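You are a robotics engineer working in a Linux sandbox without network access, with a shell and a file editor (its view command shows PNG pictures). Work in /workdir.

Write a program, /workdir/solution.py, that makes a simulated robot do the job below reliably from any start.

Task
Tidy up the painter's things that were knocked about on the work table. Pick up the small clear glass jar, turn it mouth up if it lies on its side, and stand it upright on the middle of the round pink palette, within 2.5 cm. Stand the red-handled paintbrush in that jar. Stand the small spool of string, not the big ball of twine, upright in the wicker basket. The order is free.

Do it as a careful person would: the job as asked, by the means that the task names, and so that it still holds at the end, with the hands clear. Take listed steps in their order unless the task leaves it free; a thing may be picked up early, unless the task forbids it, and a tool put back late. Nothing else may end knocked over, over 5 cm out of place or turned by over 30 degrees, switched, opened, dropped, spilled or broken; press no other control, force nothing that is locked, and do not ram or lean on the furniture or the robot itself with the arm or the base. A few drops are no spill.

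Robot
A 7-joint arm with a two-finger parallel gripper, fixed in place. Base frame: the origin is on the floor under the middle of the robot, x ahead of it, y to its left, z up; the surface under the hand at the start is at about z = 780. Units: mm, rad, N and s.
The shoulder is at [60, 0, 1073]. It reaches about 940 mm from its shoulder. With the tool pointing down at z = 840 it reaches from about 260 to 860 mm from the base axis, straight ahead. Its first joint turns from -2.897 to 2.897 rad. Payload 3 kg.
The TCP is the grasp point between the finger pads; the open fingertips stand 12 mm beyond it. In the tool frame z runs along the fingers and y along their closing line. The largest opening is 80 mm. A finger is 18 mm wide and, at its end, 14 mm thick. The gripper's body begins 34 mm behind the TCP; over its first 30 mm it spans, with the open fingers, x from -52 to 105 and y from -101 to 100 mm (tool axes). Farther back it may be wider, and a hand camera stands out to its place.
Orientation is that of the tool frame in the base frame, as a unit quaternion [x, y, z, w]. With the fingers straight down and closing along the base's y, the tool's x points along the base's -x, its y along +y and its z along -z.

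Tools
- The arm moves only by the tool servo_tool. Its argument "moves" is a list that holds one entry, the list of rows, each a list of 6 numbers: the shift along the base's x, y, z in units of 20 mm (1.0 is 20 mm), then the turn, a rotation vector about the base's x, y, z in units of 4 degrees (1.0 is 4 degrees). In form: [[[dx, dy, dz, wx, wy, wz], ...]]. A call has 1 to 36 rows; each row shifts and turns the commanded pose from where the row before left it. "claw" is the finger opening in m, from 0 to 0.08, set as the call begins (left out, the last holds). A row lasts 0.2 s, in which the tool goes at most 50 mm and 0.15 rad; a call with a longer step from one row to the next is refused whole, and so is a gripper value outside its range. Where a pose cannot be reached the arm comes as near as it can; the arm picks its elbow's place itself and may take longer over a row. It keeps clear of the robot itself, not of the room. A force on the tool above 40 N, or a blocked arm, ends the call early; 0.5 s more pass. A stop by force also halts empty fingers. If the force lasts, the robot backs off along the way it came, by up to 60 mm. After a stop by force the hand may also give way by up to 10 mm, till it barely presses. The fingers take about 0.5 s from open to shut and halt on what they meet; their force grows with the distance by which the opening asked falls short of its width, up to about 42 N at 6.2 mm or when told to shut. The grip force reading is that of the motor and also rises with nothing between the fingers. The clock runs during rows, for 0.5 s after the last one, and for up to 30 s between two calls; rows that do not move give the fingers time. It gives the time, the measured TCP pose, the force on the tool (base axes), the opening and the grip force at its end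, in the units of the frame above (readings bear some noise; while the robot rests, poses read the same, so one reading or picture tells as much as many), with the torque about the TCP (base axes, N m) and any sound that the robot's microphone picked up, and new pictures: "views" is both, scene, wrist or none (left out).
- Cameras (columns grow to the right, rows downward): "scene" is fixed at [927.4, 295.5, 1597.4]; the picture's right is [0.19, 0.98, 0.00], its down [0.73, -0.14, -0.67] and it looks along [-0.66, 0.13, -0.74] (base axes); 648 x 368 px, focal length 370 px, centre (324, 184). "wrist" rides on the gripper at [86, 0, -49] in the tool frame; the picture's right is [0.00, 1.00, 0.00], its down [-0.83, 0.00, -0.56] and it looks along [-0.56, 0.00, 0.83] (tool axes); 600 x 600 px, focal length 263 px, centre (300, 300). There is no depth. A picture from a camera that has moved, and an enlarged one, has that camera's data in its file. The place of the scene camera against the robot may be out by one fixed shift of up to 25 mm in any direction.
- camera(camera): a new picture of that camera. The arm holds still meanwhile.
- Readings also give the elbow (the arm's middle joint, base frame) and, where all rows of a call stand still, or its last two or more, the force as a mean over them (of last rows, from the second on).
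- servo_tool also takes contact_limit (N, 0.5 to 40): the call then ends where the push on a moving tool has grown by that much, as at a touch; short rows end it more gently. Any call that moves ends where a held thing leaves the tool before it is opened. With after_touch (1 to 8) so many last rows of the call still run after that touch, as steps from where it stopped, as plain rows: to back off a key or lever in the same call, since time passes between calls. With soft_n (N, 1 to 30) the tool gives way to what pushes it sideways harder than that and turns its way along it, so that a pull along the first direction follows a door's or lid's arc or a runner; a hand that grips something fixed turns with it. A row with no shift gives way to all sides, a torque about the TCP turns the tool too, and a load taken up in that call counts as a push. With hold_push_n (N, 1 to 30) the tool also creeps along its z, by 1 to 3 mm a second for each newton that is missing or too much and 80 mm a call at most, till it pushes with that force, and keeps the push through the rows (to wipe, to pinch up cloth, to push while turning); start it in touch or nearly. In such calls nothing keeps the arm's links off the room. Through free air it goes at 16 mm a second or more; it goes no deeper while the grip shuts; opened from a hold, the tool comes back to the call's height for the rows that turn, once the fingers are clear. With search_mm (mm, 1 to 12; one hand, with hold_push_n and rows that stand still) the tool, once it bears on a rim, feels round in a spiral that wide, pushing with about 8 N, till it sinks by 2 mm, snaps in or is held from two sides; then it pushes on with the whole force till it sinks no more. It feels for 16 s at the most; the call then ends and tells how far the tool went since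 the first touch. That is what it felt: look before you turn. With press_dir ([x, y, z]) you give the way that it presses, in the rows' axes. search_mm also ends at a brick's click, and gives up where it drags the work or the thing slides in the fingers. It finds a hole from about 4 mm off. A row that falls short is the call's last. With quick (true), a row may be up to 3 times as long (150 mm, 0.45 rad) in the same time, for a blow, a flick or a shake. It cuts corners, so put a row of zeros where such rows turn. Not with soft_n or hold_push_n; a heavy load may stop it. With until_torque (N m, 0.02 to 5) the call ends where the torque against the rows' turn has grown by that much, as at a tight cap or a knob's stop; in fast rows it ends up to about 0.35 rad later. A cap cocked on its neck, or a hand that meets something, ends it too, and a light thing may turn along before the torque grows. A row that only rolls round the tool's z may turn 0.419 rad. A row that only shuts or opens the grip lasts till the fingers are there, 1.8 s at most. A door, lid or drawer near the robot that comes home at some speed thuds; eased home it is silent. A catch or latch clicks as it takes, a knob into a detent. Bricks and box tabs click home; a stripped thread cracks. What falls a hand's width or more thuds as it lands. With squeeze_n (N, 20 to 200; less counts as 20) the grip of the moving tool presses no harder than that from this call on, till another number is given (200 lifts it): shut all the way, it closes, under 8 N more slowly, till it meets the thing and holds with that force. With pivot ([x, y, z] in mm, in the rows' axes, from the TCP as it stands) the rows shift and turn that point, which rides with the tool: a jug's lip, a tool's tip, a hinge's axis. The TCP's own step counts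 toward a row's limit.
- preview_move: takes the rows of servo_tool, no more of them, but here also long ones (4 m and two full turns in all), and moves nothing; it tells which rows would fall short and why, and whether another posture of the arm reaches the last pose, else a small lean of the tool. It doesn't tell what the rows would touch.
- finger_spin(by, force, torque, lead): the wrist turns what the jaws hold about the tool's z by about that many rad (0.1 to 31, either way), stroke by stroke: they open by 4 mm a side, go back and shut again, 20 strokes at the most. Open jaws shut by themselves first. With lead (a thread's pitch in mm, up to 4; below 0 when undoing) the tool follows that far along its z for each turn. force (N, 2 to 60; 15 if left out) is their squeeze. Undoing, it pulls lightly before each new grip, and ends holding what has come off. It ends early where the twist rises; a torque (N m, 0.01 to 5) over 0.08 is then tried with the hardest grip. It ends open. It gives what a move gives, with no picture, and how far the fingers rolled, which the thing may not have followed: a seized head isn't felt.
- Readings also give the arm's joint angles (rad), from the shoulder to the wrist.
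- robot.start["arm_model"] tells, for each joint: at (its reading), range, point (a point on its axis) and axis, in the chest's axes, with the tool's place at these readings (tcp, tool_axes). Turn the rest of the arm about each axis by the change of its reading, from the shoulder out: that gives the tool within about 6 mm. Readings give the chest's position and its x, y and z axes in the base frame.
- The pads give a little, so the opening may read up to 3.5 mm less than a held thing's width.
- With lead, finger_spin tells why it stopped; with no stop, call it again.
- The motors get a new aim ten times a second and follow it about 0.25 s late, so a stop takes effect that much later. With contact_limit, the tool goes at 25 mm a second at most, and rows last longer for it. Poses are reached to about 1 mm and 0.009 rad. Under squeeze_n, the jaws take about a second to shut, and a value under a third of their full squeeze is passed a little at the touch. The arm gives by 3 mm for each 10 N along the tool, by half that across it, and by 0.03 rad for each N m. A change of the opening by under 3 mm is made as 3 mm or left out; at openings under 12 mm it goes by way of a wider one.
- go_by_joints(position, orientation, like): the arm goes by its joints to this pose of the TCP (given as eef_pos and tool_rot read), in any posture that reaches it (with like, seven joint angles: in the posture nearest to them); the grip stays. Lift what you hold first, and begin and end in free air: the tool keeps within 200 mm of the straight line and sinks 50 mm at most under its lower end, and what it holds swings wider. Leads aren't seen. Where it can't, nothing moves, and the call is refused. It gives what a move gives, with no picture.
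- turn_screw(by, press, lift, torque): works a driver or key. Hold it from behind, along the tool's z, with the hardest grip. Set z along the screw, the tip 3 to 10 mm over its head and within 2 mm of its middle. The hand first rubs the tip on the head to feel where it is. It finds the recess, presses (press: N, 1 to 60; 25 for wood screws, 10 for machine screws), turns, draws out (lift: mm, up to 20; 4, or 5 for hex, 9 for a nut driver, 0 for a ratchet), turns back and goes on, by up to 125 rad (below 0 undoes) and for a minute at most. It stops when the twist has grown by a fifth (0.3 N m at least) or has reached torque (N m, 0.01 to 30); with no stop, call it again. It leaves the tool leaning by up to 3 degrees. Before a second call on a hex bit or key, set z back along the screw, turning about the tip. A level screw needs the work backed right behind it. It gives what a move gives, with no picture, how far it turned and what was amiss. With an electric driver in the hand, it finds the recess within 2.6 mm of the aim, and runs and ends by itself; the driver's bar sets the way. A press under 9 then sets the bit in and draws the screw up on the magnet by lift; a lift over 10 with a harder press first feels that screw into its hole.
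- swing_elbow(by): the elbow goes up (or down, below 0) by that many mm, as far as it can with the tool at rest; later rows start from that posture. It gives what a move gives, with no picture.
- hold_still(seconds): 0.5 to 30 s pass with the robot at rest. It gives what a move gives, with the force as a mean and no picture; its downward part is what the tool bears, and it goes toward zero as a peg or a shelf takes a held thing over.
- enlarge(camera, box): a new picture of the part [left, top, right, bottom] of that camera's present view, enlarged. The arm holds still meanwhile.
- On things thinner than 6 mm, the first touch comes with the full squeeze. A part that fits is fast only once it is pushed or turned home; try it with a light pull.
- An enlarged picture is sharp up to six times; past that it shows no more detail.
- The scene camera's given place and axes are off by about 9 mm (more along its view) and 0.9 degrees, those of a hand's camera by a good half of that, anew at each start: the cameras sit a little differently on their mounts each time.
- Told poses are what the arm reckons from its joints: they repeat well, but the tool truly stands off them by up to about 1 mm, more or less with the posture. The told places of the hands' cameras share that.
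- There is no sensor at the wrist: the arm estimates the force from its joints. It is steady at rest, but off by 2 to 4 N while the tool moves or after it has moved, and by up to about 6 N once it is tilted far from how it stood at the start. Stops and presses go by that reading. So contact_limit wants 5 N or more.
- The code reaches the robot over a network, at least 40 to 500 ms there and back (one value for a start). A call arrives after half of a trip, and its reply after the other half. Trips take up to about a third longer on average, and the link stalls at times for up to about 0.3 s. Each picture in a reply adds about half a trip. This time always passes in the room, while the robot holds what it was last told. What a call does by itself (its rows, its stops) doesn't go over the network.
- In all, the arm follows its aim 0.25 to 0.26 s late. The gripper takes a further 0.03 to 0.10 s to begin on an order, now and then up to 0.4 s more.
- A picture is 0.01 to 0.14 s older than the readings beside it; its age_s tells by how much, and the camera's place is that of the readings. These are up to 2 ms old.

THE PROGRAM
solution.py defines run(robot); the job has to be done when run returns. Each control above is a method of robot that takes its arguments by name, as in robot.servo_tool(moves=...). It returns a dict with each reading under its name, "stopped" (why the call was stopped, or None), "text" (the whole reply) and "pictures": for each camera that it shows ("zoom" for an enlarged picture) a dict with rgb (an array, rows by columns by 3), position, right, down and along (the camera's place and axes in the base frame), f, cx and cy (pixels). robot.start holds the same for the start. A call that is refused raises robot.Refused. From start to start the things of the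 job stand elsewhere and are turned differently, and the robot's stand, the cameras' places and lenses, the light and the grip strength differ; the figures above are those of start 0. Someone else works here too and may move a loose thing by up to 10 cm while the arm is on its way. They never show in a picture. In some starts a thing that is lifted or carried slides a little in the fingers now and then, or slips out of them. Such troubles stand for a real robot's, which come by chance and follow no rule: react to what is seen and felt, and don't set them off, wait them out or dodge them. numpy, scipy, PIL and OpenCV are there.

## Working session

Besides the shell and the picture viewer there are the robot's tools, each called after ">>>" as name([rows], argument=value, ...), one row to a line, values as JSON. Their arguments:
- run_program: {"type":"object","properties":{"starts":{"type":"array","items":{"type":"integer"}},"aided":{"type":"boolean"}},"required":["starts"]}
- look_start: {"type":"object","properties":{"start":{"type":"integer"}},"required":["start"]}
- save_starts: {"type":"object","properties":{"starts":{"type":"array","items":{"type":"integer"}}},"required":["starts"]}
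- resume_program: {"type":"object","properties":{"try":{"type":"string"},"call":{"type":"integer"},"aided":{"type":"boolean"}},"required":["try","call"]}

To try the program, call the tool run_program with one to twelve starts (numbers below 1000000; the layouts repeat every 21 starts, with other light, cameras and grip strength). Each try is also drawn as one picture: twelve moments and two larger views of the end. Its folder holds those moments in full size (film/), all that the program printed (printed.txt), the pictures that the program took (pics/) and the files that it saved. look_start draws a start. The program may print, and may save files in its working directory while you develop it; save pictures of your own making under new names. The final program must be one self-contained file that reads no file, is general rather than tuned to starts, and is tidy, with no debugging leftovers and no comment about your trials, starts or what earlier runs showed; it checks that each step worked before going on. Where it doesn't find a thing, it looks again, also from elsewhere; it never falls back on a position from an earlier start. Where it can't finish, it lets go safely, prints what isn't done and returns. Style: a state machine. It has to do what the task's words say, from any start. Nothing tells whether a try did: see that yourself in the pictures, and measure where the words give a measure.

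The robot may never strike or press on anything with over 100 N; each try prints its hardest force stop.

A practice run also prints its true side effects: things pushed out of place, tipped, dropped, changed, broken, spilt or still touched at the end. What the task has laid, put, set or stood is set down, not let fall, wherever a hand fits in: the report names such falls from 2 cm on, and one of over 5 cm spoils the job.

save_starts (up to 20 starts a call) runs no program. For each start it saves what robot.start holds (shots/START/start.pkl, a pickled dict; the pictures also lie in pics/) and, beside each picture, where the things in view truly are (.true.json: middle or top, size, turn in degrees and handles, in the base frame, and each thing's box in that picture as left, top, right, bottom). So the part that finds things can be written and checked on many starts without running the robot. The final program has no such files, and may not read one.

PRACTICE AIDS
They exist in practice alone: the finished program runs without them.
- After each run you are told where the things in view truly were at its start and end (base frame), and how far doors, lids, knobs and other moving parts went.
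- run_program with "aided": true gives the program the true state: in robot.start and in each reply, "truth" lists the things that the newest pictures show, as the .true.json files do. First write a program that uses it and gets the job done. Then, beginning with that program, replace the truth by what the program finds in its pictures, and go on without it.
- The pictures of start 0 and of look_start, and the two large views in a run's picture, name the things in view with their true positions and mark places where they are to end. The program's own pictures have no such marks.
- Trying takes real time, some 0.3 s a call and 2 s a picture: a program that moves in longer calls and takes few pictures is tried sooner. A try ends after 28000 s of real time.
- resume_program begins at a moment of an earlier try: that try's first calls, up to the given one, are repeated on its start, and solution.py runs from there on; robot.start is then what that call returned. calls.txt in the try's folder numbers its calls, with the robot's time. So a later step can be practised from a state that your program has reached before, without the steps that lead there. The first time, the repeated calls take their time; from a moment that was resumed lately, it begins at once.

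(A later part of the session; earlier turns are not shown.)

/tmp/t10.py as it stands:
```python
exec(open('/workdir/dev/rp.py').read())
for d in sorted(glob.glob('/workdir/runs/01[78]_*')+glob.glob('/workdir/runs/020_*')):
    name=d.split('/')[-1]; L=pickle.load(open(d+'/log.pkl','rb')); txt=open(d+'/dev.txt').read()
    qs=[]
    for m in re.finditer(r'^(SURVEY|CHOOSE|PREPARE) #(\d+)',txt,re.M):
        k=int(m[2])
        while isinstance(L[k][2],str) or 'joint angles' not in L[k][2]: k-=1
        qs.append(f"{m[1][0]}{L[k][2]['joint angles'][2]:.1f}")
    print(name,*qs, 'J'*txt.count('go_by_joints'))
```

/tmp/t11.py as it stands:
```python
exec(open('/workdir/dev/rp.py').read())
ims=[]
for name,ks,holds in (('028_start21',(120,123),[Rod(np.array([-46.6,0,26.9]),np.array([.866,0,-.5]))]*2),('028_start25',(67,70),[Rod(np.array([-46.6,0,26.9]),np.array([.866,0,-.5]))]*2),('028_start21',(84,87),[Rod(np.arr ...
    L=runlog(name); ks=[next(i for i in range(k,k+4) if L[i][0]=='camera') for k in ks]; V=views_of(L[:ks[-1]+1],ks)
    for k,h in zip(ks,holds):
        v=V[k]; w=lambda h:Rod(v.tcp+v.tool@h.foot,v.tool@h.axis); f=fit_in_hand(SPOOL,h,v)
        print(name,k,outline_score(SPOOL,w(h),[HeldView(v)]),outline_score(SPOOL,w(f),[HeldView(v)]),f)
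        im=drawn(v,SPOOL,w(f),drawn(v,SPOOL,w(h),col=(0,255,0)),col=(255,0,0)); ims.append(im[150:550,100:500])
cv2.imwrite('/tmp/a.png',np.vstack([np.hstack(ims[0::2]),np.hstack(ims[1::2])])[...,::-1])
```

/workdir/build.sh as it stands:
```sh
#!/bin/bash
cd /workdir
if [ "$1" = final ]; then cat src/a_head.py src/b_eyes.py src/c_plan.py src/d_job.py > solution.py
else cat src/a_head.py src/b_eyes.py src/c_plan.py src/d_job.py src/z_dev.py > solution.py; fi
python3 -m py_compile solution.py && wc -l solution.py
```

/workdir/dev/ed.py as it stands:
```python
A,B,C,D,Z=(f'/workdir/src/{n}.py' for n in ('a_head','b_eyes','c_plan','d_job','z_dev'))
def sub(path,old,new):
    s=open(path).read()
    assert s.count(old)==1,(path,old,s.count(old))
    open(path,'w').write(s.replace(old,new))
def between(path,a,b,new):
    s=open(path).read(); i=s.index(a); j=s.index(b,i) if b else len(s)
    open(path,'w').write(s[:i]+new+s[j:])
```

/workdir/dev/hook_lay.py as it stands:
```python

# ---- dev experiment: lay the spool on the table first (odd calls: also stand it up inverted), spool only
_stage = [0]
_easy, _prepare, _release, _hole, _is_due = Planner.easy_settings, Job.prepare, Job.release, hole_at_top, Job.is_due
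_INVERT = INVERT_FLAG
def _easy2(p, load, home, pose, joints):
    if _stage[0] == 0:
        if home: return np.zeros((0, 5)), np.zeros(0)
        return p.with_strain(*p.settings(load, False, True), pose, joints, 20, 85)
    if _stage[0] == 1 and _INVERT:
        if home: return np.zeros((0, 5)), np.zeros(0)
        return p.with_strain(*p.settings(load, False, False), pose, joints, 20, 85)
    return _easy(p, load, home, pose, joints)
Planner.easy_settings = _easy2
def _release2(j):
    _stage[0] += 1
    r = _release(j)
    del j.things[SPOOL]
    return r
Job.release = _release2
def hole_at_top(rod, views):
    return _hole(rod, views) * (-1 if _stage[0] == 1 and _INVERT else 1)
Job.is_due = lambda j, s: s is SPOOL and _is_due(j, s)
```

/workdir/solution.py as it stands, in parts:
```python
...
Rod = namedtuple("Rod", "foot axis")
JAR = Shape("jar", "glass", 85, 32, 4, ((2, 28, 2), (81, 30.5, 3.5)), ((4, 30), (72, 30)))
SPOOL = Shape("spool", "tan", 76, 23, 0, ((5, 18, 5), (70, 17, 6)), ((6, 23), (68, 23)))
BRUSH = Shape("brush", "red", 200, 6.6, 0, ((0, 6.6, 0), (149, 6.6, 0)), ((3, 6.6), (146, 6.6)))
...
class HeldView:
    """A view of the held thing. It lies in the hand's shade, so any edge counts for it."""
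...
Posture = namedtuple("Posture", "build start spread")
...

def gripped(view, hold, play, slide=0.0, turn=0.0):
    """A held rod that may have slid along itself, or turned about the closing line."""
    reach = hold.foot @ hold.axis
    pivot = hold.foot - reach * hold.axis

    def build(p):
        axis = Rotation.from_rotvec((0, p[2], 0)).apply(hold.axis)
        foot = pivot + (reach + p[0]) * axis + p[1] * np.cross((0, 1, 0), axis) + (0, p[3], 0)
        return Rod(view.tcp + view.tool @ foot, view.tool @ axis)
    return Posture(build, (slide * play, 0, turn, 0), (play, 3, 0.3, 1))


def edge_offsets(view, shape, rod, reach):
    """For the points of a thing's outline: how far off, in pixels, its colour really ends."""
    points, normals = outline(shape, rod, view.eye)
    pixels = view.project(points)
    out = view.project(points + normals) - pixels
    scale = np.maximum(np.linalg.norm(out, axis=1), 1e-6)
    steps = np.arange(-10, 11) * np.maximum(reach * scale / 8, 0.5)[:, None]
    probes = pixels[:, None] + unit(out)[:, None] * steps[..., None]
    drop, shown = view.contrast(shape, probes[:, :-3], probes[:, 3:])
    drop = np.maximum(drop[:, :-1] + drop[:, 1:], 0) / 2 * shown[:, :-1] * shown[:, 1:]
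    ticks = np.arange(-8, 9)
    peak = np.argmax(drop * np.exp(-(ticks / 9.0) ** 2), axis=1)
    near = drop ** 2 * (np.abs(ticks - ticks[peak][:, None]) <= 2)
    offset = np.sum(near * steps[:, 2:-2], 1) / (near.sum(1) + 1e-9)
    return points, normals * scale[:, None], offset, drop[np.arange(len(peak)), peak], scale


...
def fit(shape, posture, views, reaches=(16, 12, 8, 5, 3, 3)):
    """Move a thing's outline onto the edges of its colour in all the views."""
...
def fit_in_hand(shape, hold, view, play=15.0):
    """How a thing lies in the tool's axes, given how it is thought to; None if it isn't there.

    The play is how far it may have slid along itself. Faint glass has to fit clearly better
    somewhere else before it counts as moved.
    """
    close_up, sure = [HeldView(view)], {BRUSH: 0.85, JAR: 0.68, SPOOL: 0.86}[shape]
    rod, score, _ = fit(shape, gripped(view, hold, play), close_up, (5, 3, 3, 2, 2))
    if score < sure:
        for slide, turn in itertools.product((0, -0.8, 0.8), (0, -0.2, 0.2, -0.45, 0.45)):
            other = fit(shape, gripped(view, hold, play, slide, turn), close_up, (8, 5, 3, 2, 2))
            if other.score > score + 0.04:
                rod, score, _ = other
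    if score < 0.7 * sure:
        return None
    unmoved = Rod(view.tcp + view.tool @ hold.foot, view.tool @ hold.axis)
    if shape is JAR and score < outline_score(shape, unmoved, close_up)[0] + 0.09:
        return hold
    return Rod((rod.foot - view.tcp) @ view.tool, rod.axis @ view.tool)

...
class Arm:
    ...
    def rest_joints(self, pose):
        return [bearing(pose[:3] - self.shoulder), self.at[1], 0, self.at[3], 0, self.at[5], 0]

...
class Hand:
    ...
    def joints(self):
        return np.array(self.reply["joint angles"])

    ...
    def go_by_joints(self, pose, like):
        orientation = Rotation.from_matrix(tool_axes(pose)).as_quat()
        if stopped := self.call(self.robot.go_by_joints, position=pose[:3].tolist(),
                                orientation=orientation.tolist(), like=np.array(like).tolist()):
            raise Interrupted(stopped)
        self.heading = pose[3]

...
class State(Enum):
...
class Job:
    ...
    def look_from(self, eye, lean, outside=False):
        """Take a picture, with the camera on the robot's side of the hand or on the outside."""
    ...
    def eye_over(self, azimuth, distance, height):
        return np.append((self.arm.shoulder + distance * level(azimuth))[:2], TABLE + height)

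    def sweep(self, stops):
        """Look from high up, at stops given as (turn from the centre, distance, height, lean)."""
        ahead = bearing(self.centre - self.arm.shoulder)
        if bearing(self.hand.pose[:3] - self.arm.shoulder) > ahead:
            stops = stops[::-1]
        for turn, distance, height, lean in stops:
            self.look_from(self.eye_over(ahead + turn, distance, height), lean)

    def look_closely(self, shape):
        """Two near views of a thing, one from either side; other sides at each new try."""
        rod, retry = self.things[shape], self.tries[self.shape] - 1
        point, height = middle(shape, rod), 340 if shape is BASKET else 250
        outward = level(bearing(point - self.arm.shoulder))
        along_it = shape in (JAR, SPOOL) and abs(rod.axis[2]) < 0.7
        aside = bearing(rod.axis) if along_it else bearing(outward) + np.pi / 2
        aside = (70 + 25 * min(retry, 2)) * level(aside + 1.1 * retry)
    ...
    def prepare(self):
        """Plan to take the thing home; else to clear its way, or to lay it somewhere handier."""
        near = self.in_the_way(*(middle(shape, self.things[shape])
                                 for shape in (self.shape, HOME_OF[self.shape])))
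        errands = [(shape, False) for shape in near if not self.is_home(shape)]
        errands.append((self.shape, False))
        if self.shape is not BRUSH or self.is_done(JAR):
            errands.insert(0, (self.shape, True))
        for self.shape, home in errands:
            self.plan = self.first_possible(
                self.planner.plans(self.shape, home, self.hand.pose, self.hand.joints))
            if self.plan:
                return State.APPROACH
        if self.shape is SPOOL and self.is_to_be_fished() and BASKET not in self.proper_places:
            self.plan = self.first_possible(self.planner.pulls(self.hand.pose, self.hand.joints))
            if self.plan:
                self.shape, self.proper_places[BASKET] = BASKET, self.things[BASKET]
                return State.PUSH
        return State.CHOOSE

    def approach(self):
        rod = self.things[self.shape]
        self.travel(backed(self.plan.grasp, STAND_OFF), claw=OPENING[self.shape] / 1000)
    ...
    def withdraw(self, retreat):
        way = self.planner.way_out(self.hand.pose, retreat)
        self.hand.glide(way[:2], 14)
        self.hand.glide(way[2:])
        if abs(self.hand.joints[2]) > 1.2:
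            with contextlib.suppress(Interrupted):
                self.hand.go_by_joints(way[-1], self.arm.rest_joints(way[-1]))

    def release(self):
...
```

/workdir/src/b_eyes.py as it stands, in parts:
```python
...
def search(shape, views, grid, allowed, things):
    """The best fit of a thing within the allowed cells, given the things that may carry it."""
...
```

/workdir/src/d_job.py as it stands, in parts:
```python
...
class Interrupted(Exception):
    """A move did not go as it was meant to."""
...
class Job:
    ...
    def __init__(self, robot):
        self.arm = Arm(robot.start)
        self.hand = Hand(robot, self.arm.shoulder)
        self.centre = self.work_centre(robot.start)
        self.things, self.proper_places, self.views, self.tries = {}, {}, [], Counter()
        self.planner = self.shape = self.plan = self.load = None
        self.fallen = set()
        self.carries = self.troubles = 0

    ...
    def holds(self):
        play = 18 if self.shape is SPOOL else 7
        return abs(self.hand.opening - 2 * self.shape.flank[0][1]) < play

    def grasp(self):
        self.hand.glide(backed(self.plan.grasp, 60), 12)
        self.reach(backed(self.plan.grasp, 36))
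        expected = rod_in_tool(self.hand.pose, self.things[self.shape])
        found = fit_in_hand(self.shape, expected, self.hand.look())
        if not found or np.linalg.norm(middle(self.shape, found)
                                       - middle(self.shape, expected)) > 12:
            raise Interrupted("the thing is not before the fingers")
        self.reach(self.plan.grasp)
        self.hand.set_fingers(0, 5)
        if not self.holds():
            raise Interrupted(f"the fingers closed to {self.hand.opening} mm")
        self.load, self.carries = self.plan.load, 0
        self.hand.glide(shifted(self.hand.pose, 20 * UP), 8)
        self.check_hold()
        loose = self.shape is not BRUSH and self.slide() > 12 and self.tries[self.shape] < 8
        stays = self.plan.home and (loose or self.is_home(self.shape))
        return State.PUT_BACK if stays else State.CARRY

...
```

View /tmp/a.png

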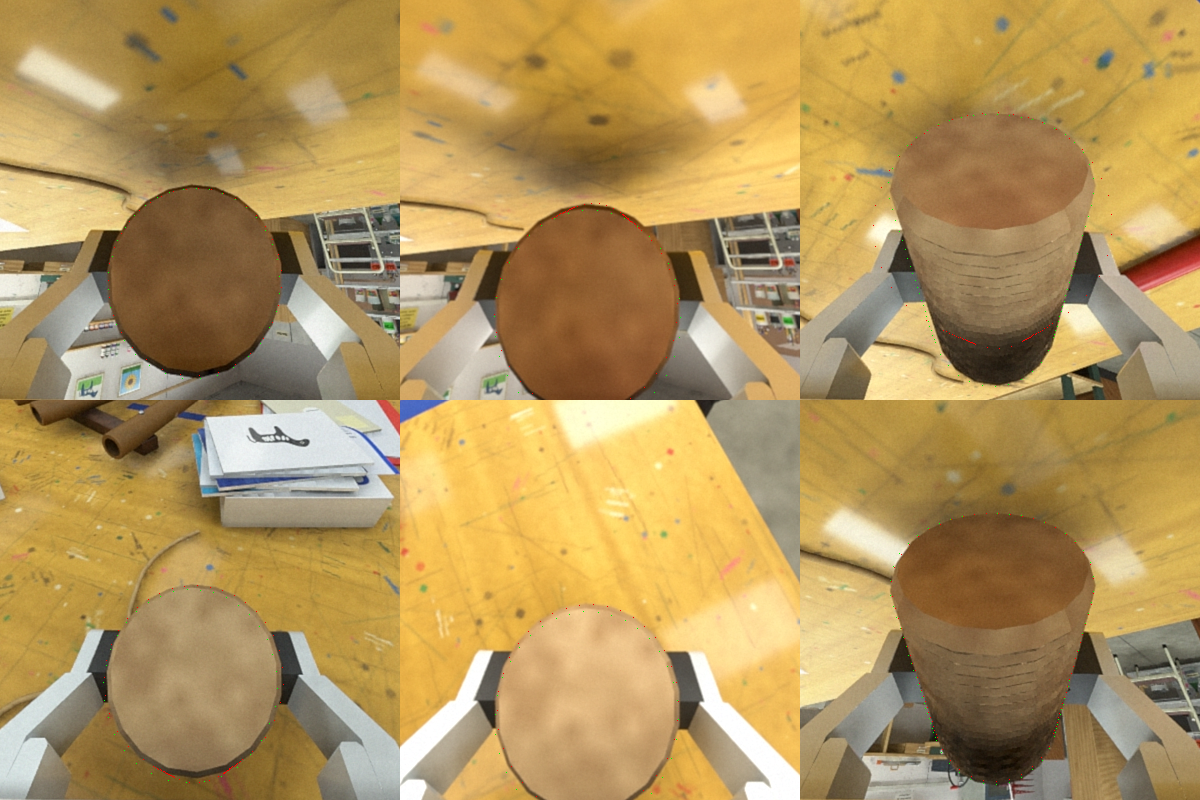

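```bash
cd /workdir && python3 - <<'E'
import re,glob
n=0
for d in sorted(glob.glob('runs/01[4-9]_*')+glob.glob('runs/02[0-6]_*')):
    try: txt=open(d+'/dev.txt').read()
    except: continue
    for l in txt.split('\n'):
        m=re.search(r'hold sc.* d=(\d+).*w=4[0-9].*tilt(\d+) mine(\d+)',l)
        if m:
            n+=1
            if int(m[2])>4 or int(m[3])>4 or int(m[1])>10: print(d[5:],re.sub(' +',' ',l)[:130])
print(n)
E
sed -i "s#^    name=d.split#    if not __import__('os').path.exists(d+'/log.pkl'): continue\n    name=d.split#" /tmp/t10.py; python3 /tmp/t10.py | cut -c1-200
```

```text
014_start14  hold sc 0.99 d=3 [118. -0. 96.] 67.1 w=40.0 at [388. 264. 830.] err [-0.45 -0.78 0.12] tilt0 mine89
014_start19  hold sc 0.83 d=16 [-30. 0. 71.] -23.2 w=43.9 at [202. 537. 862.] err [ 0.15 -0.63 -0.98] tilt0 mine0
014_start7  hold sc 0.91 d=14 [-22. 0. 72.] -16.5 w=43.7 at [428. 339. 861.] err [-2.08 2.01 -0.68] tilt0 mine0
014_start7  hold sc 0.98 d=1 [126. -0. 42.] 90.6 w=40.0 at [324. 200. 830.] err [-0.22 0.95 1.09] tilt0 mine90
015_start42  hold sc 0.98 d=4 [116. -1. 95.] 67.0 w=40.0 at [167. 400. 830.] err [ 0.48 -0.03 0.01] tilt0 mine88
015_start43  hold sc 0.98 d=2 [ 95. -1. 104.] 59.4 w=40.0 at [315. 175. 828.] err [0.45 0.85 0.49] tilt0 mine89
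015_start49  hold sc 0.97 d=2 [-111. -0. 44.] -90.4 w=40.0 at [337. 203. 830.] err [-1.39 -0.53 -0.46] tilt0 mine90
017_start50  hold sc 0.99 d=3 [118. -1. 96.] 67.2 w=40.0 at [ 60. 549. 830.] err [ 0.29 -0.04 -0.28] tilt0 mine89
017_start52  hold sc 0.99 d=3 [121. -1. 80.] 74.6 w=40.0 at [ 8. 564. 830.] err [ 0.39 0.46 -0.8 ] tilt0 mine89
017_start55  hold sc 0.98 d=1 [125. -0. 63.] 81.9 w=40.0 at [350. 327. 831.] err [-1.34 1. 0.19] tilt0 mine90
017_start56  hold sc 0.99 d=3 [117. 0. 96.] 66.9 w=40.0 at [375. 188. 830.] err [-0.87 0.28 0.39] tilt0 mine88
018_start48  hold sc 0.99 d=2 [109. -0. 111.] 59.6 w=40.1 at [351. -62. 828.] err [-0.27 -1. 0.34] tilt0 mine89
018_start53  hold sc 0.98 d=1 [123. -1. 78.] 74.8 w=40.0 at [207. 452. 830.] err [0.25 0.81 0.63] tilt0 mine90
018_start53  hold sc 0.98 d=1 [126. 1. 61.] 82.4 w=40.0 at [205. 429. 830.] err [1.03 0.37 0.83] tilt180 mine90
018_start57  hold sc 0.99 d=2 [117. 0. 94.] 67.8 w=40.0 at [323. 219. 829.] err [ 0.86 0.01 -0.26] tilt0 mine89
018_start60  hold sc 0.98 d=2 [123. -0. 78.] 74.9 w=40.0 at [279. 442. 831.] err [0.34 1.21 1.23] tilt0 mine90
019_start44  hold sc 0.99 d=1 [123. 0. 77.] 75.7 w=40.0 at [148. 515. 830.] err [-0.82 0.94 0.97] tilt0 mine90
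020_start64  hold sc 0.99 d=2 [109. -1. 111.] 59.5 w=40.0 at [327. 162. 828.] err [ 0.8 -0.16 0.49] tilt0 mine89
020_start66  hold sc 0.91 d=18 [-24. -1. 76.] -17.0 w=44.6 at [479. 375. 861.] err [-0.6 0.68 -1.11] tilt0 mine0
020_start67  hold sc 0.99 d=4 [118. -1. 95.] 67.2 w=40.0 at [463. 86. 829.] err [ 0.99 -0.04 -0.06] tilt0 mine89
021_start68  hold sc 0.98 d=1 [10. -1. 5.] 89.7 w=44.2 at [ 650. -514. 835.] err [-0.32 -2.01 0.64] tilt90 mine90
021_start68  hold sc 0.90 d=1 [ 9. -1. 6.] 89.4 w=44.2 at [581. -78. 829.] err [ 0.18 -1.87 0.47] tilt91 mine91
021_start68  hold sc 0.85 d=1 [-27. -0. -0.] -91.0 w=44.7 at [579. -38. 823.] err [ 0.36 -2.39 -0.53] tilt90 mine91
021_start68  hold sc 0.81 d=1 [-28. 0. -0.] -91.1 w=44.0 at [576. -59. 824.] err [0.39 0.84 0.2 ] tilt89 mine91
021_start68  hold sc 0.82 d=3 [-26. -1. 1.] -91.5 w=43.8 at [576. -38. 824.] err [-0.1 -2.7 0.03] tilt90 mine90
021_start68  hold sc 0.83 d=1 [-26. -0. 1.] -90.9 w=43.8 at [615. 1. 822.] err [-0.01 -2.57 -0.01] tilt89 mine91
021_start68  hold sc 0.76 d=2 [48. 0. 2.] 89.5 w=44.0 at [615. -20. 823.] err [-0.33 -1.72 0.13] tilt90 mine90
021_start68  hold sc 0.89 d=15 [25. -2. -3.] 104.1 w=44.0 at [573. -36. 824.] err [ 1.19 -1.53 -5.17] tilt90 mine105
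021_start68  hold sc 0.80 d=15 [27. -0. 1.] 89.4 w=44.0 at [583. -44. 823.] err [0.15 0.77 0.16] tilt90 mine90
021_start68  hold sc 0.89 d=13 [-46. 1. 13.] -77.8 w=43.8 at [584. -23. 823.] err [ 0.59 1.61 -3.08] tilt90 mine78
021_start68  hold sc 0.85 d=0 [-46. 1. 12.] -78.4 w=43.8 at [585. -24. 823.] err [ 0.58 1.35 -2.43] tilt91 mine78
021_start68  hold sc 0.82 d=2 [-45. 1. 14.] -77.2 w=43.8 at [623. 16. 826.] err [ 0. 0.45 -3.54] tilt79 mine89
022_start0  hold sc 0.90 d=19 [-23. -1. 77.] -16.6 w=44.6 at [219. 556. 862.] err [-1.31 0.95 -1.46] tilt0 mine0
022_start2  hold sc 0.89 d=18 [-30. 0. 73.] -22.9 w=45.2 at [167. 355. 861.] err [-0.56 0.65 -0.48] tilt0 mine0
023_start1  hold sc 0.99 d=2 [108. -0. 113.] 59.0 w=40.0 at [328. 161. 828.] err [ 0.77 -0.7 0.41] tilt0 mine89
023_start12  hold sc 0.91 d=3 [-126. 0. 63.] -82.4 w=40.0 at [321. 408. 830.] err [-1.84 -2.02 -1.29] tilt0 mine90
024_start0  hold sc 0.66 d=23 [ 16. -24. 53.] 27.3 w=43.9 at [530. 511. 845.] err [-2.5 0.41 -0.98] tilt90 mine67
024_start0  hold sc 0.81 d=10 [-66. -7. 11.] -80.5 w=45.1 at [518. 539. 840.] err [-4.64 0.13 6.07] tilt90 mine81
024_start0  hold sc 0.78 d=16 [-72. -2. 16.] -87.8 w=43.5 at [583. 115. 866.] err [-1.75 -0.14 -0.73] tilt178 mine2
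024_start0  hold sc 0.84 d=3 [-73. -1. 15.] -90.1 w=43.5 at [617. 139. 872.] err [-1.54 1.02 -2.21] tilt179 mine2
024_start0  hold sc 0.82 d=2 [-18. -1. 57.] -16.6 w=44.4 at [609. 150. 861.] err [-0.19 1.15 1.67] tilt180 mine0
024_start0  hold sc 0.86 d=2 [-17. -1. 57.] -15.9 w=45.1 at [619. 180. 861.] err [-0.22 0.81 1.88] tilt180 mine1
024_start0  hold sc 0.86 d=16 [-21. -1. 74.] -16.3 w=43.5 at [639. 269. 861.] err [-0.01 1.52 1.28] tilt180 mine1
024_start0  hold sc 0.87 d=2 [-17. -1. 57.] -16.3 w=43.9 at [639. 270. 860.] err [-0.41 1.62 1.34] tilt180 mine1
024_start0  hold sc 0.94 d=1 [-17. -2. 56.] -16.1 w=43.9 at [594. 636. 968.] err [-0.28 1.4 1.14] tilt180 mine1
026_start25  hold sc 0.83 d=14 [-0. -1. 55.] 9.4 w=44.6 at [325. 230. 851.] err [ 5.07 0.4 -5.23] tilt0 mine9
026_start25  hold sc 0.77 d=2 [-2. -1. 56.] 9.5 w=44.6 at [366. 390. 836.] err [ 6.96 0.38 -6.33] tilt0 mine9
026_start25  hold sc 0.77 d=1 [-2. -1. 56.] 8.5 w=44.6 at [366. 390. 836.] err [ 6.48 -0.41 -5.88] tilt0 mine8
026_start25  hold sc 0.76 d=1 [-2. -1. 56.] 9.1 w=44.6 at [366. 391. 836.] err [ 5.91 -0.57 -5.74] tilt0 mine9
026_start25  hold sc 0.76 d=0 [-2. -1. 56.] 9.2 w=44.6 at [366. 391. 836.] err [ 6.83 -0.53 -6.63] tilt0 mine9
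026_start25  hold sc 0.76 d=0 [-2. -1. 56.] 8.8 w=44.6 at [366. 391. 836.] err [ 6.63 -0.88 -6.56] tilt0 mine9
026_start27  hold sc 0.87 d=22 [-1. -1. 73.] 0.1 w=45.1 at [462. 305. 851.] err [ 0.96 -0.49 -1.73] tilt0 mine0
026_start27  hold sc 0.89 d=15 [-33. -0. 79.] -22.4 w=43.8 at [368. 277. 871.] err [ 0.04 -0.97 -0.77] tilt1 mine0
212
017_start47 S-0.5 C-0.4 P0.1 S-0.3 C0.1 P-0.4 S0.2 C-0.1 P0.1 S0.5 C0.8 
017_start50 S0.0 C0.4 P0.7 S0.4 C0.9 P0.5 S0.2 C-0.0 P0.5 S0.6 C0.3 J
017_start52 S0.8 C0.6 P0.5 S0.4 C0.8 P0.4 S0.0 C-0.2 P0.3 S0.6 C0.3 J
017_start54 S0.0 C0.3 P0.9 S0.2 C0.8 P0.3 S0.4 C0.9 P0.4 S0.5 C0.9 P0.6 S0.5 C1.1 P0.5 S0.0 C-0.3 P0.2 S0.5 C0.2 
017_start55 S0.0 C0.2 P0.6 S0.5 C0.9 P0.2 S0.2 C0.6 P0.2 S0.0 C0.4 P-0.0 S0.6 C0.9 J
017_start56 S0.0 C0.1 P0.1 S0.1 C-0.3 P-0.4 S-0.3 C-0.9 P-0.6 S-0.7 C-0.4 P-0.8 S0.2 C-0.0 P0.0 S1.0 C1.0 
017_start58 S0.0 C0.1 P0.3 S-0.0 C0.6 P-0.2 S0.6 C0.5 P-0.0 S0.5 C0.6 
017_start59 S0.0 C0.0 P-0.2 S-0.2 C0.3 P-0.2 S-0.1 C0.3 P-0.1 S0.6 C1.0 P1.1 S0.7 C1.1 
018_start48 S-0.0 C0.2 P0.6 S0.2 C0.6 P0.0 S0.3 C0.7 P0.4 S0.8 C1.3 S0.9 C0.5 S0.9 C0.8 P0.9 S-0.1 C-0.4 P-0.3 S0.2 C0.5 J
018_start53 S0.0 C0.0 P0.5 S0.2 C0.6 P0.1 S0.2 C-0.1 P0.4 S0.5 C0.1 P0.6 S0.8 C1.3 
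018_start57 S0.0 C-0.0 P-0.1 S-0.3 C0.2 P-0.3 S0.2 C0.6 P0.4 S0.6 C1.1 
018_start60 S0.0 C-0.0 P0.4 S-0.0 C-0.5 P0.1 S-0.3 C-0.5 P-0.5 S-0.3 C-0.1 P-0.5 S0.2 C0.6 P0.6 S1.0 C2.1 P2.0 S1.1 C1.2 
018_start61 S0.0 C0.2 P-0.0 S0.1 C-0.2 P-0.3 S-0.2 C0.1 P-0.3 S-0.2 C0.2 P-0.1 S0.4 C0.1 P0.6 S-0.2 C0.5 P-0.3 S-0.2 C0.5 P-0.3 S0.3 C0.0 
018_start62 S0.0 C0.2 P0.5 S0.6 C0.2 P0.3 S-0.0 C0.4 P-0.1 S0.9 C0.6 P0.7 S0.7 C0.4 
020_start63 S1.0 C0.7 P0.5 S0.8 C0.5 P0.6 S0.5 C0.9 P0.5 S0.0 C-0.2 P0.3 S0.6 C0.3 J
020_start64 S0.0 C0.5 P0.6 S0.5 C1.1 P0.5 S0.3 C0.0 P0.0 S0.5 C0.9 J
020_start65 S0.0 C-0.0 P0.2 S-0.0 C-0.3 P-0.1 S0.7 C0.4 P1.0 S0.8 C0.4 P0.7 S0.7 C1.1 
020_start66 S0.0 C0.2 P0.6 S0.5 C0.2 P0.2 S0.3 C0.0 P0.1 S0.2 C-0.1 P-0.2 S0.7 C1.2 P0.5 S0.9 C1.4 P1.8 S1.1 C0.9 
020_start67 S0.0 C0.1 P0.2 S0.1 C-0.4 P-0.5 S-0.7 C-0.4 P-1.0 S0.0 C-0.3 P-0.2 S0.3 C0.0 
020_start68 S0.0 C-0.1 P-0.1 S-0.0 C-0.6 P-0.6 S-0.7 C-0.4 P-0.5 C-0.5 P-1.2 S0.1 C0.6 P0.1 C0.1 P0.2 C0.2 P0.6 C0.6 P0.6 C0.6 P0.6 C0.6 P0.1 C0.1 P0.1 C0.1 P0.1 C0.1 P0.6 C0.6 P0.6 C0.6 P-0.1 C-0.1 P
```

```bash
cd /workdir && cat > /tmp/e4.py <<'E'
exec(open('/workdir/dev/ed.py').read())
between(B,"def gripped(view, hold","def edge_offsets",'''def gripped(view, hold, spread, slide=0.0, turn=0.0):
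    """A held rod that may have slid along or across itself, or turned about the closing line."""
    reach = hold.foot @ hold.axis
    pivot = hold.foot - reach * hold.axis

    def build(p):
        axis = Rotation.from_rotvec((0, p[2], 0)).apply(hold.axis)
        foot = pivot + (reach + p[0]) * axis + p[1] * np.cross((0, 1, 0), axis) + (0, p[3], 0)
        return Rod(view.tcp + view.tool @ foot, view.tool @ axis)
    return Posture(build, (slide * spread[0], 0, turn, 0), spread)


''')
between(B,"    The play is how far it may have slid","    if score < 0.7 * sure:",'''    The play is how far it may have slid along itself. The soft spool does not turn between the
    pads, and faint glass has to fit clearly better somewhere else before it counts as moved.
    """
    close_up, sure = [HeldView(view)], {BRUSH: 0.85, JAR: 0.68, SPOOL: 0.86}[shape]
    spread, turns = (((play, 8, 0.001, 1), [0]) if shape is SPOOL
                     else ((play, 3, 0.3, 1), [0, -0.2, 0.2, -0.45, 0.45]))
    rod, score, _ = fit(shape, gripped(view, hold, spread), close_up, (5, 3, 3, 2, 2))
    if score < sure:
        for slide, turn in itertools.product((0, -0.8, 0.8), turns):
            other = fit(shape, gripped(view, hold, spread, slide, turn), close_up, (8, 5, 3, 2, 2))
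            if other.score > score + 0.04:
                rod, score, _ = other
''')
sub(D,'''            self.look_from(self.eye_over(ahead + turn, distance, height), lean)
''','''            self.look_from(self.eye_over(ahead + turn, distance, height), lean)
            self.straighten_arm()

    def straighten_arm(self):
        """Undo the twist that the upper arm gathers on its ways. The hand has to be high up."""
        if abs(self.hand.joints[2]) > 1.0:
            with contextlib.suppress(Interrupted):
                self.hand.go_by_joints(self.hand.pose, self.arm.rest_joints(self.hand.pose))
''')
sub(D,'''        if abs(self.hand.joints[2]) > 1.2:
            with contextlib.suppress(Interrupted):
                self.hand.go_by_joints(way[-1], self.arm.rest_joints(way[-1]))
''','''        self.straighten_arm()
''')
sub(D,'''                return State.PUSH
        return State.CHOOSE

    def approach''','''                return State.PUSH
        self.withdraw(0)
        return State.CHOOSE

    def approach''')
E
python3 /tmp/e4.py; python3 /tmp/t11.py;  ./build.sh && sed 's/INVERT_FLAG/True/' dev/hook_lay.py >> solution.py && python3 -m py_compile solution.py
```

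```text
028_start21 121 (np.float32(0.7817964), 0.4857142857142857) (np.float32(0.7676847), 0.5142857142857142) Rod(foot=array([-47.15,  -0.01,  27.38]), axis=array([ 0.87, -0.  , -0.5 ]))
028_start21 124 (np.float32(0.77474004), 0.5142857142857142) (np.float32(0.83522034), 0.5142857142857142) Rod(foot=array([-45.31,   0.88,  27.87]), axis=array([ 0.87, -0.  , -0.5 ]))
028_start25 68 (np.float32(0.72046334), 0.5714285714285714) (np.float32(0.69205767), 0.6571428571428571) Rod(foot=array([-48.27,  -0.51,  28.97]), axis=array([ 0.87,  0.  , -0.5 ]))
028_start25 71 (np.float32(0.77055776), 0.5714285714285714) (np.float32(0.9013545), 0.6571428571428571) Rod(foot=array([-45.32,   0.08,  28.63]), axis=array([ 0.87, -0.  , -0.5 ]))
028_start21 85 (np.float32(0.75311214), 0.5844155844155844) (np.float32(0.7778788), 0.5714285714285714) Rod(foot=array([47.89,  0.36,  0.84]), axis=array([-1.,  0.,  0.]))
028_start21 88 (np.float32(0.69619024), 0.5844155844155844) (np.float32(0.7104738), 0.5844155844155844) Rod(foot=array([47.64,  0.21,  0.39]), axis=array([-1.,  0.,  0.]))
1863 solution.py
```

>>> run_program(starts=[21,24,25,26], aided=true)

```text
start 21: the program ran to its end; ended at 724 s after 328 calls; force stops 0; side effects: none; picture: runs/029_start21/film.png
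truly, at the start (base frame, mm): brush jar middle [398.0, 378.0, 811.0], turned -140.0 degrees; round palette middle [308.0, 499.0, 786.0], turned 6.0 degrees; string spool middle [227.0, 614.0, 818.0], turned 28.0 degrees; wicker basket top [594.0, 641.0, 786.0], turned -30.0 degrees; wash brush middle [137.0, 431.0, 786.0], turned -48.0 degrees; wash brush jar top [425.0, 350.0, 810.0], turned -140.0 degrees; twine ball middle [478.0, 285.0, 829.0], turned 135.0 degrees; wicker basket middle [594.0, 641.0, 830.0], turned -30.0 degrees
truly, at the end (base frame, mm): brush jar middle [398.0, 378.0, 811.0], turned -140.0 degrees; round palette middle [308.0, 499.0, 786.0], turned 6.0 degrees; string spool middle [594.0, 642.0, 824.0], turned 176.0 degrees; wicker basket top [594.0, 641.0, 786.0], turned -30.0 degrees; wash brush middle [137.0, 431.0, 786.0], turned -48.0 degrees; wash brush jar top [425.0, 350.0, 810.0], turned -140.0 degrees
truly, parts that move: stickered laptop lid turns from 0 (shut) to 135 (open) degrees: 107 at the start, 107 to 107 on the way, 107 at the end
inspect was interrupted: stopped in row 14: the arm was blocked (arm near the robot's body); the commanded pose is now the measured one
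carry was interrupted: stopped in row 6: the held thing left the tool; the commanded pose is now the measured one
carry was interrupted: stopped in row 8: the held thing left the tool; the commanded pose is now the measured one
Not done: the jar does not stand on the middle of the palette; the brush does not stand in the jar

start 24: the program ran to its end; ended at 479 s after 190 calls; force stops 0; side effects: none; picture: runs/029_start24/film.png
truly, at the start (base frame, mm): brush jar middle [549.0, -64.0, 811.0], turned 175.0 degrees; round palette middle [491.0, 259.0, 786.0], turned 179.0 degrees; string spool middle [329.0, 474.0, 818.0], turned -59.0 degrees; wicker basket top [911.0, -13.0, 786.0], turned 101.0 degrees; wash brush middle [380.0, -7.0, 786.0], turned 175.0 degrees; wash brush jar top [548.0, -103.0, 810.0], turned 175.0 degrees; card set middle [655.0, 382.0, 828.0], turned 117.0 degrees; card set middle [649.0, 387.0, 825.0], turned 112.0 degrees; card set middle [645.0, 386.0, 822.0], turned 120.0 degrees; card set middle [640.0, 388.0, 819.0], turned 108.0 degrees; card set middle [638.0, 393.0, 816.0], turned 116.0 degrees; paperback book middle [643.0, 364.0, 797.0], turned 110.0 degrees
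truly, at the end (base frame, mm): brush jar middle [549.0, -64.0, 811.0], turned 175.0 degrees; round palette middle [491.0, 259.0, 786.0], turned 179.0 degrees; string spool middle [912.0, -13.0, 824.0], turned 118.0 degrees; wicker basket top [911.0, -13.0, 786.0], turned 101.0 degrees; wash brush middle [380.0, -7.0, 786.0], turned 175.0 degrees
truly, parts that move: stickered laptop lid turns from 0 (shut) to 135 (open) degrees: 107 at the start, 107 to 107 on the way, 107 at the end
carry was interrupted: stopped in row 22: the held thing left the tool; the commanded pose is now the measured one
set_down was interrupted: stopped in row 2: the force on the tool changed by as much as was asked; the commanded pose now lies on the row's line, as far along as the tool got
recover was interrupted: stopped in row 3: the held thing left the tool; the commanded pose is now the measured one
Not done: the jar does not stand on the middle of the palette; the brush does not stand in the jar

start 25: the program ran to its end; ended at 482 s after 215 calls; force stops 0; side effects: none; picture: runs/029_start25/film.png
truly, at the start (base frame, mm): brush jar middle [481.0, -14.0, 811.0], turned 4.0 degrees; round palette middle [517.0, 239.0, 786.0], turned -17.0 degrees; string spool middle [338.0, 304.0, 818.0], turned -31.0 degrees; wicker basket top [869.0, 56.0, 786.0], turned -20.0 degrees; wash brush middle [423.0, 66.0, 786.0], turned 26.0 degrees; wash brush jar top [481.0, -52.0, 810.0], turned 4.0 degrees; twine ball middle [490.0, -136.0, 829.0], turned 90.0 degrees
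truly, at the end (base frame, mm): brush jar middle [481.0, -14.0, 811.0], turned 4.0 degrees; round palette middle [517.0, 239.0, 786.0], turned -17.0 degrees; string spool middle [870.0, 58.0, 824.0], turned 53.0 degrees; wicker basket top [869.0, 56.0, 786.0], turned -20.0 degrees; wash brush middle [423.0, 66.0, 786.0], turned 26.0 degrees; wash brush jar top [481.0, -52.0, 810.0], turned 4.0 degrees; twine offcut middle [410.0, 504.0, 782.0]
truly, parts that move: stickered laptop lid turns from 0 (shut) to 135 (open) degrees: 107 at the start, 107 to 107 on the way, 107 at the end
carry was interrupted: stopped in row 9: the held thing left the tool; the commanded pose is now the measured one
carry was interrupted: stopped in row 18: the held thing left the tool; the commanded pose is now the measured one
Not done: the jar does not stand on the middle of the palette; the brush does not stand in the jar

start 26: the program ran to its end; ended at 587 s after 271 calls; force stops 0; side effects: none; picture: runs/029_start26/film.png
truly, at the start (base frame, mm): brush jar middle [378.0, -398.0, 811.0], turned 130.0 degrees; round palette middle [523.0, -223.0, 786.0], turned -2.0 degrees; string spool middle [595.0, 133.0, 818.0], turned 155.0 degrees; wicker basket top [668.0, -565.0, 786.0], turned -121.0 degrees; wash brush middle [445.0, -300.0, 786.0], turned -46.0 degrees; wash brush jar top [350.0, -425.0, 810.0], turned 130.0 degrees; twine ball middle [285.0, -478.0, 829.0], turned 45.0 degrees
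truly, at the end (base frame, mm): brush jar middle [378.0, -398.0, 811.0], turned 130.0 degrees; round palette middle [523.0, -223.0, 786.0], turned -2.0 degrees; string spool middle [668.0, -566.0, 824.0], turned 138.0 degrees; wash brush middle [445.0, -300.0, 786.0], turned -46.0 degrees; wash brush jar top [350.0, -425.0, 810.0], turned 130.0 degrees; twine offcut middle [681.0, 31.0, 782.0]
truly, parts that move: stickered laptop lid turns from 0 (shut) to 135 (open) degrees: 107 at the start, 107 to 107 on the way, 107 at the end
carry was interrupted: stopped in row 12: the held thing left the tool; the commanded pose is now the measured one
carry was interrupted: stopped in row 11: the held thing left the tool; the commanded pose is now the measured one
Not done: the jar does not stand on the middle of the palette; the brush does not stand in the jar
```

```bash
cd /workdir && dev/sum.sh 029_start | grep -v "search basket" | cut -c1-200
```

```text
===== 029_start21
PREP#24 no plan
PREP#24 plan cost 23.7 spool home=False g=[227. 614. 835.][359. 42.] s=[-30. 612. 803.][366. -48.]
INSP#52 #59 z=962.0 w=80.0 F=[0.1, -1.3, 0.0] stopped in row 14: the arm was blocked (arm near the robot's body); the commanded pose is now the measured one
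INSP#52 !! inspect stopped in row 14: the arm was blocked (arm near the robot's body); the commanded pose is now the measured one
PREP#78 no plan
PREP#78 plan cost 13.3 spool home=False g=[41. 614. 803.][362. 31.] s=[25. 614. 834.][333. -60.]
PREP#111 no plan
PREP#111 plan cost 26.0 spool home=False g=[25. 613. 835.][333. 42.] s=[162. 571. 803.][172. -48.]
APPR#112 refit spool 0.59 seen 1.0 [24. 614. 818.] [-0. -0. -1.] err [-0.89 0.75 0.] tilt180
APPR#112 search spool 0.59 seen 1.0 [24. 614. 818.] [-0. -0. -1.] err [-0.88 0.74 0.] tilt180
SURV#129 JOINTS go_by_joints [0.6 -0.05 -0.07 1.78 -0.01 1.61 -0.01] [497.4, 251.5, 1195.4] None
PREP#146 no plan
PREP#146 plan cost 10.0 spool home=False g=[131. 573. 804.][352. -54.] s=[547. 90. 834.][325. 35.]
PREP#181 plan cost 6.9 spool home=True g=[551. 88. 841.][339. -17.] s=[594. 642. 847.][379. -17.]
GRAS#184 hold sc 0.88 d=20 [-23. 0. 78.] -17.0 w=44.9 at [550. 87. 860.] err [0.47 -0.78 -0.58] tilt1 mine0
PREP#211 plan cost 7.0 spool home=True g=[551. 88. 841.][354. -17.] s=[597. 643. 847.][379. -17.]
GRAS#214 hold sc 0.85 d=21 [-24. -0. 78.] -17.0 w=43.7 at [551. 88. 861.] err [-0.1 -0.3 -0.93] tilt0 mine0
PREP#242 plan cost 6.8 spool home=True g=[551. 88. 841.][339. -17.] s=[594. 640. 847.][379. -17.]
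CARR#252 #253 z=895.8 w=0.0 F=[-1.2, -1.7, -2.5] stopped in row 6: the held thing left the tool; the commanded pose is now the measured one
CARR#252 !! carry stopped in row 6: the held thing left the tool; the commanded pose is now the measured one
SURV#256 refit spool 0.06 seen 1.7 [554. 95. 818.] [0. 0. 1.] err [-13.53 -25.41 0.] tilt0
PREP#272 plan cost 6.7 spool home=True g=[568. 121. 841.][357. -17.] s=[594. 641. 847.][379. -17.]
CARR#282 #283 z=909.2 w=0.0 F=[0.4, -1.9, -1.4] stopped in row 8: the held thing left the tool; the commanded pose is now the measured one
CARR#282 !! carry stopped in row 8: the held thing left the tool; the commanded pose is now the measured one
SURV#286 refit spool 0.02 seen 1.7 [577. 112. 818.] [0. 0. 1.] err [-26.07 -79.97 0.] tilt0
PREP#302 plan cost 6.8 spool home=True g=[603. 191. 841.][378. -17.] s=[594. 642. 847.][394. -17.] | tops 89 43 92 91 200 191 198 198
===== 029_start24
PREP#24 no plan
PREP#24 plan cost 25.1 spool home=False g=[329. 473. 835.][285. 42.] s=[422. 423. 803.][142. -48.]
PREP#58 no plan
PREP#58 plan cost 9.5 spool home=False g=[394. 445. 803.][321. -45.] s=[408. 394. 835.][348. 45.]
GRAS#61 hold sc 0.83 d=23 [21. 1. 53.] 45.0 w=43.3 at [394. 444. 823.] err [-0.54 -0.08 -2.35] tilt90 mine90
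PREP#92 no plan
PREP#92 plan cost 23.3 spool home=False g=[410. 393. 835.][273. 42.] s=[603. 128. 803.][296. -48.]
CARR#102 #104 z=831.2 w=33.4 F=[3.5, -0.7, 0.8] stopped in row 22: the held thing left the tool; the commanded pose is now the measured one
CARR#102 !! carry stopped in row 22: the held thing left the tool; the commanded pose is now the measured one
RECO#104 hold NONE err [15.84 -37.22 24.64] tilt91
CARR#106 hold NONE err [15.4 -36.5 25.52] tilt90
SET_#108 !! set_down stopped in row 2: the force on the tool changed by as much as was asked; the commanded pose now lies on the row's line, as far along as the tool got
RECO#109 hold NONE err [16.12 -36.49 25.7] tilt90
RECO#109 #111 z=845.7 w=0.0 F=[3.1, -0.7, 0.2] stopped in row 3: the held thing left the tool; the commanded pose is now the measured one
RECO#109 !! recover stopped in row 3: the held thing left the tool; the commanded pose is now the measured one
UNWI#111 JOINTS swing_elbow [0.97 0.54 -0.57 2.15 -0.88 0.75 -0.83] [602.8, 131.7, 845.7] None
UNWI#111 SHORT row 1
UNWI#111 JOINTS go_by_joints [0.16 -0.28 0.07 2.17 0.02 1.34 -0.02] [497.3, 106.1, 1140.1] None
SURV#114 refit spool 0.01 seen 3.6 [420. 376. 818.] [-0. -0. -1.] err [-173.74 223.84 16.] tilt90
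PREP#131 no plan
PREP#131 plan cost 8.0 spool home=False g=[600. 137. 804.][294. 29.] s=[593. 112. 834.][341. -60.]
PREP#164 plan cost 7.3 spool home=True g=[594. 111. 841.][341. -23.] s=[911. -13. 847.][343. -23.] | tops 93 103 107 66 415 431 431 415 415 258 258 189 190 92 193
===== 029_start25
PREP#24 no plan
PREP#24 plan cost 20.3 spool home=False g=[337. 304. 835.][317. 42.] s=[364. 395. 803.][320. -48.]
APPR#25 refit spool 0.60 seen 1.0 [337. 305. 818.] [0. 0. 1.] err [-0.69 0.51 0.] tilt0
PREP#57 no plan
PREP#57 plan cost 8.4 spool home=False g=[390. 372. 803.][320. 31.] s=[378. 382. 834.][245. -60.]
CARR#67 #68 z=852.6 w=0.0 F=[1.0, 0.7, 0.1] stopped in row 9: the held thing left the tool; the commanded pose is now the measured one
CARR#67 !! carry stopped in row 9: the held thing left the tool; the commanded pose is now the measured one
SURV#71 refit spool 0.33 seen 3.3 [381. 383. 804.] [0.61 -0.79 0.02] err [-16.07 19.54 0.79] tilt90
PREP#87 no plan
PREP#87 plan cost 9.9 spool home=False g=[407. 348. 804.][128. -47.] s=[397. 362. 835.][287. 45.]
PREP#122 no plan
PREP#122 plan cost 23.8 spool home=False g=[396. 362. 847.][272. 42.] s=[418. 342. 803.][138. -48.]
CARR#132 #134 z=834.6 w=27.0 F=[-1.8, 0.3, 9.8] stopped in row 18: the held thing left the tool; the commanded pose is now the measured one
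CARR#132 !! carry stopped in row 18: the held thing left the tool; the commanded pose is now the measured one
SURV#137 JOINTS go_by_joints [-0.03 -0.05 -0.08 1.78 -0. 1.61 0.01] [560.6, -57.1, 1194.4] None
SURV#137 refit spool 0.28 seen 3.4 [398. 360. 818.] [-0. -0. -1.] err [-9.27 5.21 15.] tilt90
PREP#154 no plan
PREP#154 plan cost 9.2 spool home=False g=[394. 363. 804.][323. -48.] s=[367. 393. 835.][411. 45.]
PREP#188 plan cost 5.3 spool home=True g=[367. 393. 836.][366. -10.] s=[870. 58. 842.][363. -10.] | tops 93 92 97 100 96 185
===== 029_start26
PREP#24 no plan
PREP#24 plan cost 23.5 spool home=False g=[596. 134. 835.][239. 42.] s=[602. -51. 803.][248. -48.]
CARR#34 #35 z=869.5 w=0.0 F=[0.2, -1.5, 1.8] stopped in row 12: the held thing left the tool; the commanded pose is now the measured one
CARR#34 !! carry stopped in row 12: the held thing left the tool; the commanded pose is now the measured one
SURV#38 refit spool 0.03 seen 2.0 [601. 147. 818.] [0. 0. 1.] err [-4.57 82.31 0.] tilt0
PREP#54 no plan
PREP#54 plan cost 23.3 spool home=False g=[607. 66. 835.][232. 42.] s=[607. -31. 803.][89. -48.]
APPR#55 refit spool 0.48 seen 1.0 [608. 67. 818.] [0. 0. 1.] err [1.5 1.94 0.] tilt0
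APPR#55 search spool 0.52 seen 1.0 [607. 66. 818.] [-0. -0. -1.] err [0.84 0.72 0.] tilt0
PREP#75 no plan
PREP#75 plan cost 22.6 spool home=False g=[607. 66. 835.][142. 42.] s=[607. -31. 803.][89. -48.]
PREP#109 no plan
PREP#109 plan cost 8.2 spool home=False g=[612. 1. 803.][269. -45.] s=[572. -56. 835.][248. 45.]
CARR#119 #121 z=867.9 w=0.0 F=[1.1, 0.3, 1.7] stopped in row 11: the held thing left the tool; the commanded pose is now the measured one
CARR#119 !! carry stopped in row 11: the held thing left the tool; the commanded pose is now the measured one
PREP#140 no plan
PREP#140 plan cost 8.3 spool home=False g=[604. 4. 803.][81. 31.] s=[562. -52. 834.][70. -60.]
SURV#158 JOINTS go_by_joints [-0.52 0.15 -0.03 1.51 0. 1.48 -0.01] [576.6, -317.3, 1210.6] None
PREP#175 no plan
PREP#175 plan cost 22.1 spool home=False g=[562. -52. 835.][249. 42.] s=[602. 5. 803.][268. -48.]
APPR#176 refit spool 0.52 seen 1.0 [562. -51. 818.] [-0. -0. -1.] err [1.2 2.43 0.] tilt180
APPR#176 search spool 0.52 seen 1.0 [562. -51. 818.] [-0. -0. -1.] err [1.22 2.38 0.] tilt180
CARR#185 hold sc 0.80 d=17 [-27. -1. -2.] -138.0 w=44.3 at [604. 5. 827.] err [0.06 0.2 -6.89] tilt112 mine90
ALIG#188 hold sc 0.80 d=1 [-28. -1. -2.] -138.0 w=44.3 at [601. 6. 838.] err [0.63 0.33 -7.4] tilt112 mine90
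PREP#211 no plan
PREP#211 plan cost 8.2 spool home=False g=[603. -20. 803.][269. 30.] s=[563. -44. 834.][294. -60.]
GRAS#214 hold NONE err [-0.42 5.34 17.68] tilt90
CARR#221 hold NONE err [-7.67 16.32 -5.14] tilt0
SURV#228 JOINTS go_by_joints [-0.96 -0.05 -0.09 1.77 -0.01 1.62 0.] [309.9, -438.2, 1194.7] None
PREP#245 plan cost 6.5 spool home=True g=[571. -60. 841.][308. -17.] s=[668. -567. 847.][316. -17.] | tops 95 95 95 94 93 76 90 198
```

```bash
cd /workdir && cat > /tmp/e5.py <<'E'
exec(open('/workdir/dev/ed.py').read())
sub(D,'''        play = 18 if self.shape is SPOOL else 7
        return abs(self.hand.opening - 2 * self.shape.flank[0][1]) < play
''','''        return abs(self.hand.opening - self.grip) < min(7, self.grip / 2)
''')
sub(D,'''        if not self.holds():
            raise Interrupted(f"the fingers closed to {self.hand.opening} mm")
''','''        self.grip = self.hand.opening
        if abs(self.grip - 2 * self.shape.flank[0][1]) > (18 if self.shape is SPOOL else 7):
            raise Interrupted(f"the fingers closed to {self.grip} mm")
''')
sub(D,"self.planner = self.shape = self.plan = self.load = None","self.planner = self.shape = self.plan = self.load = self.grip = None")
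E
grep -q "self.grip" src/d_job.py || python3 /tmp/e5.py; grep -n "self.grip\|straighten_arm" src/d_job.py; ./build.sh; cp -r src /tmp/src_ctx6_a; awk 'length>100' src/[abcd]*.py
```

```text
154:        self.planner = self.shape = self.plan = self.load = self.grip = None
217:            self.straighten_arm()
219:    def straighten_arm(self):
396:        return abs(self.hand.opening - self.grip) < min(7, self.grip / 2)
408:        self.grip = self.hand.opening
409:        if abs(self.grip - 2 * self.shape.flank[0][1]) > (18 if self.shape is SPOOL else 7):
410:            raise Interrupted(f"the fingers closed to {self.grip} mm")
537:        self.straighten_arm()
1863 solution.py
```

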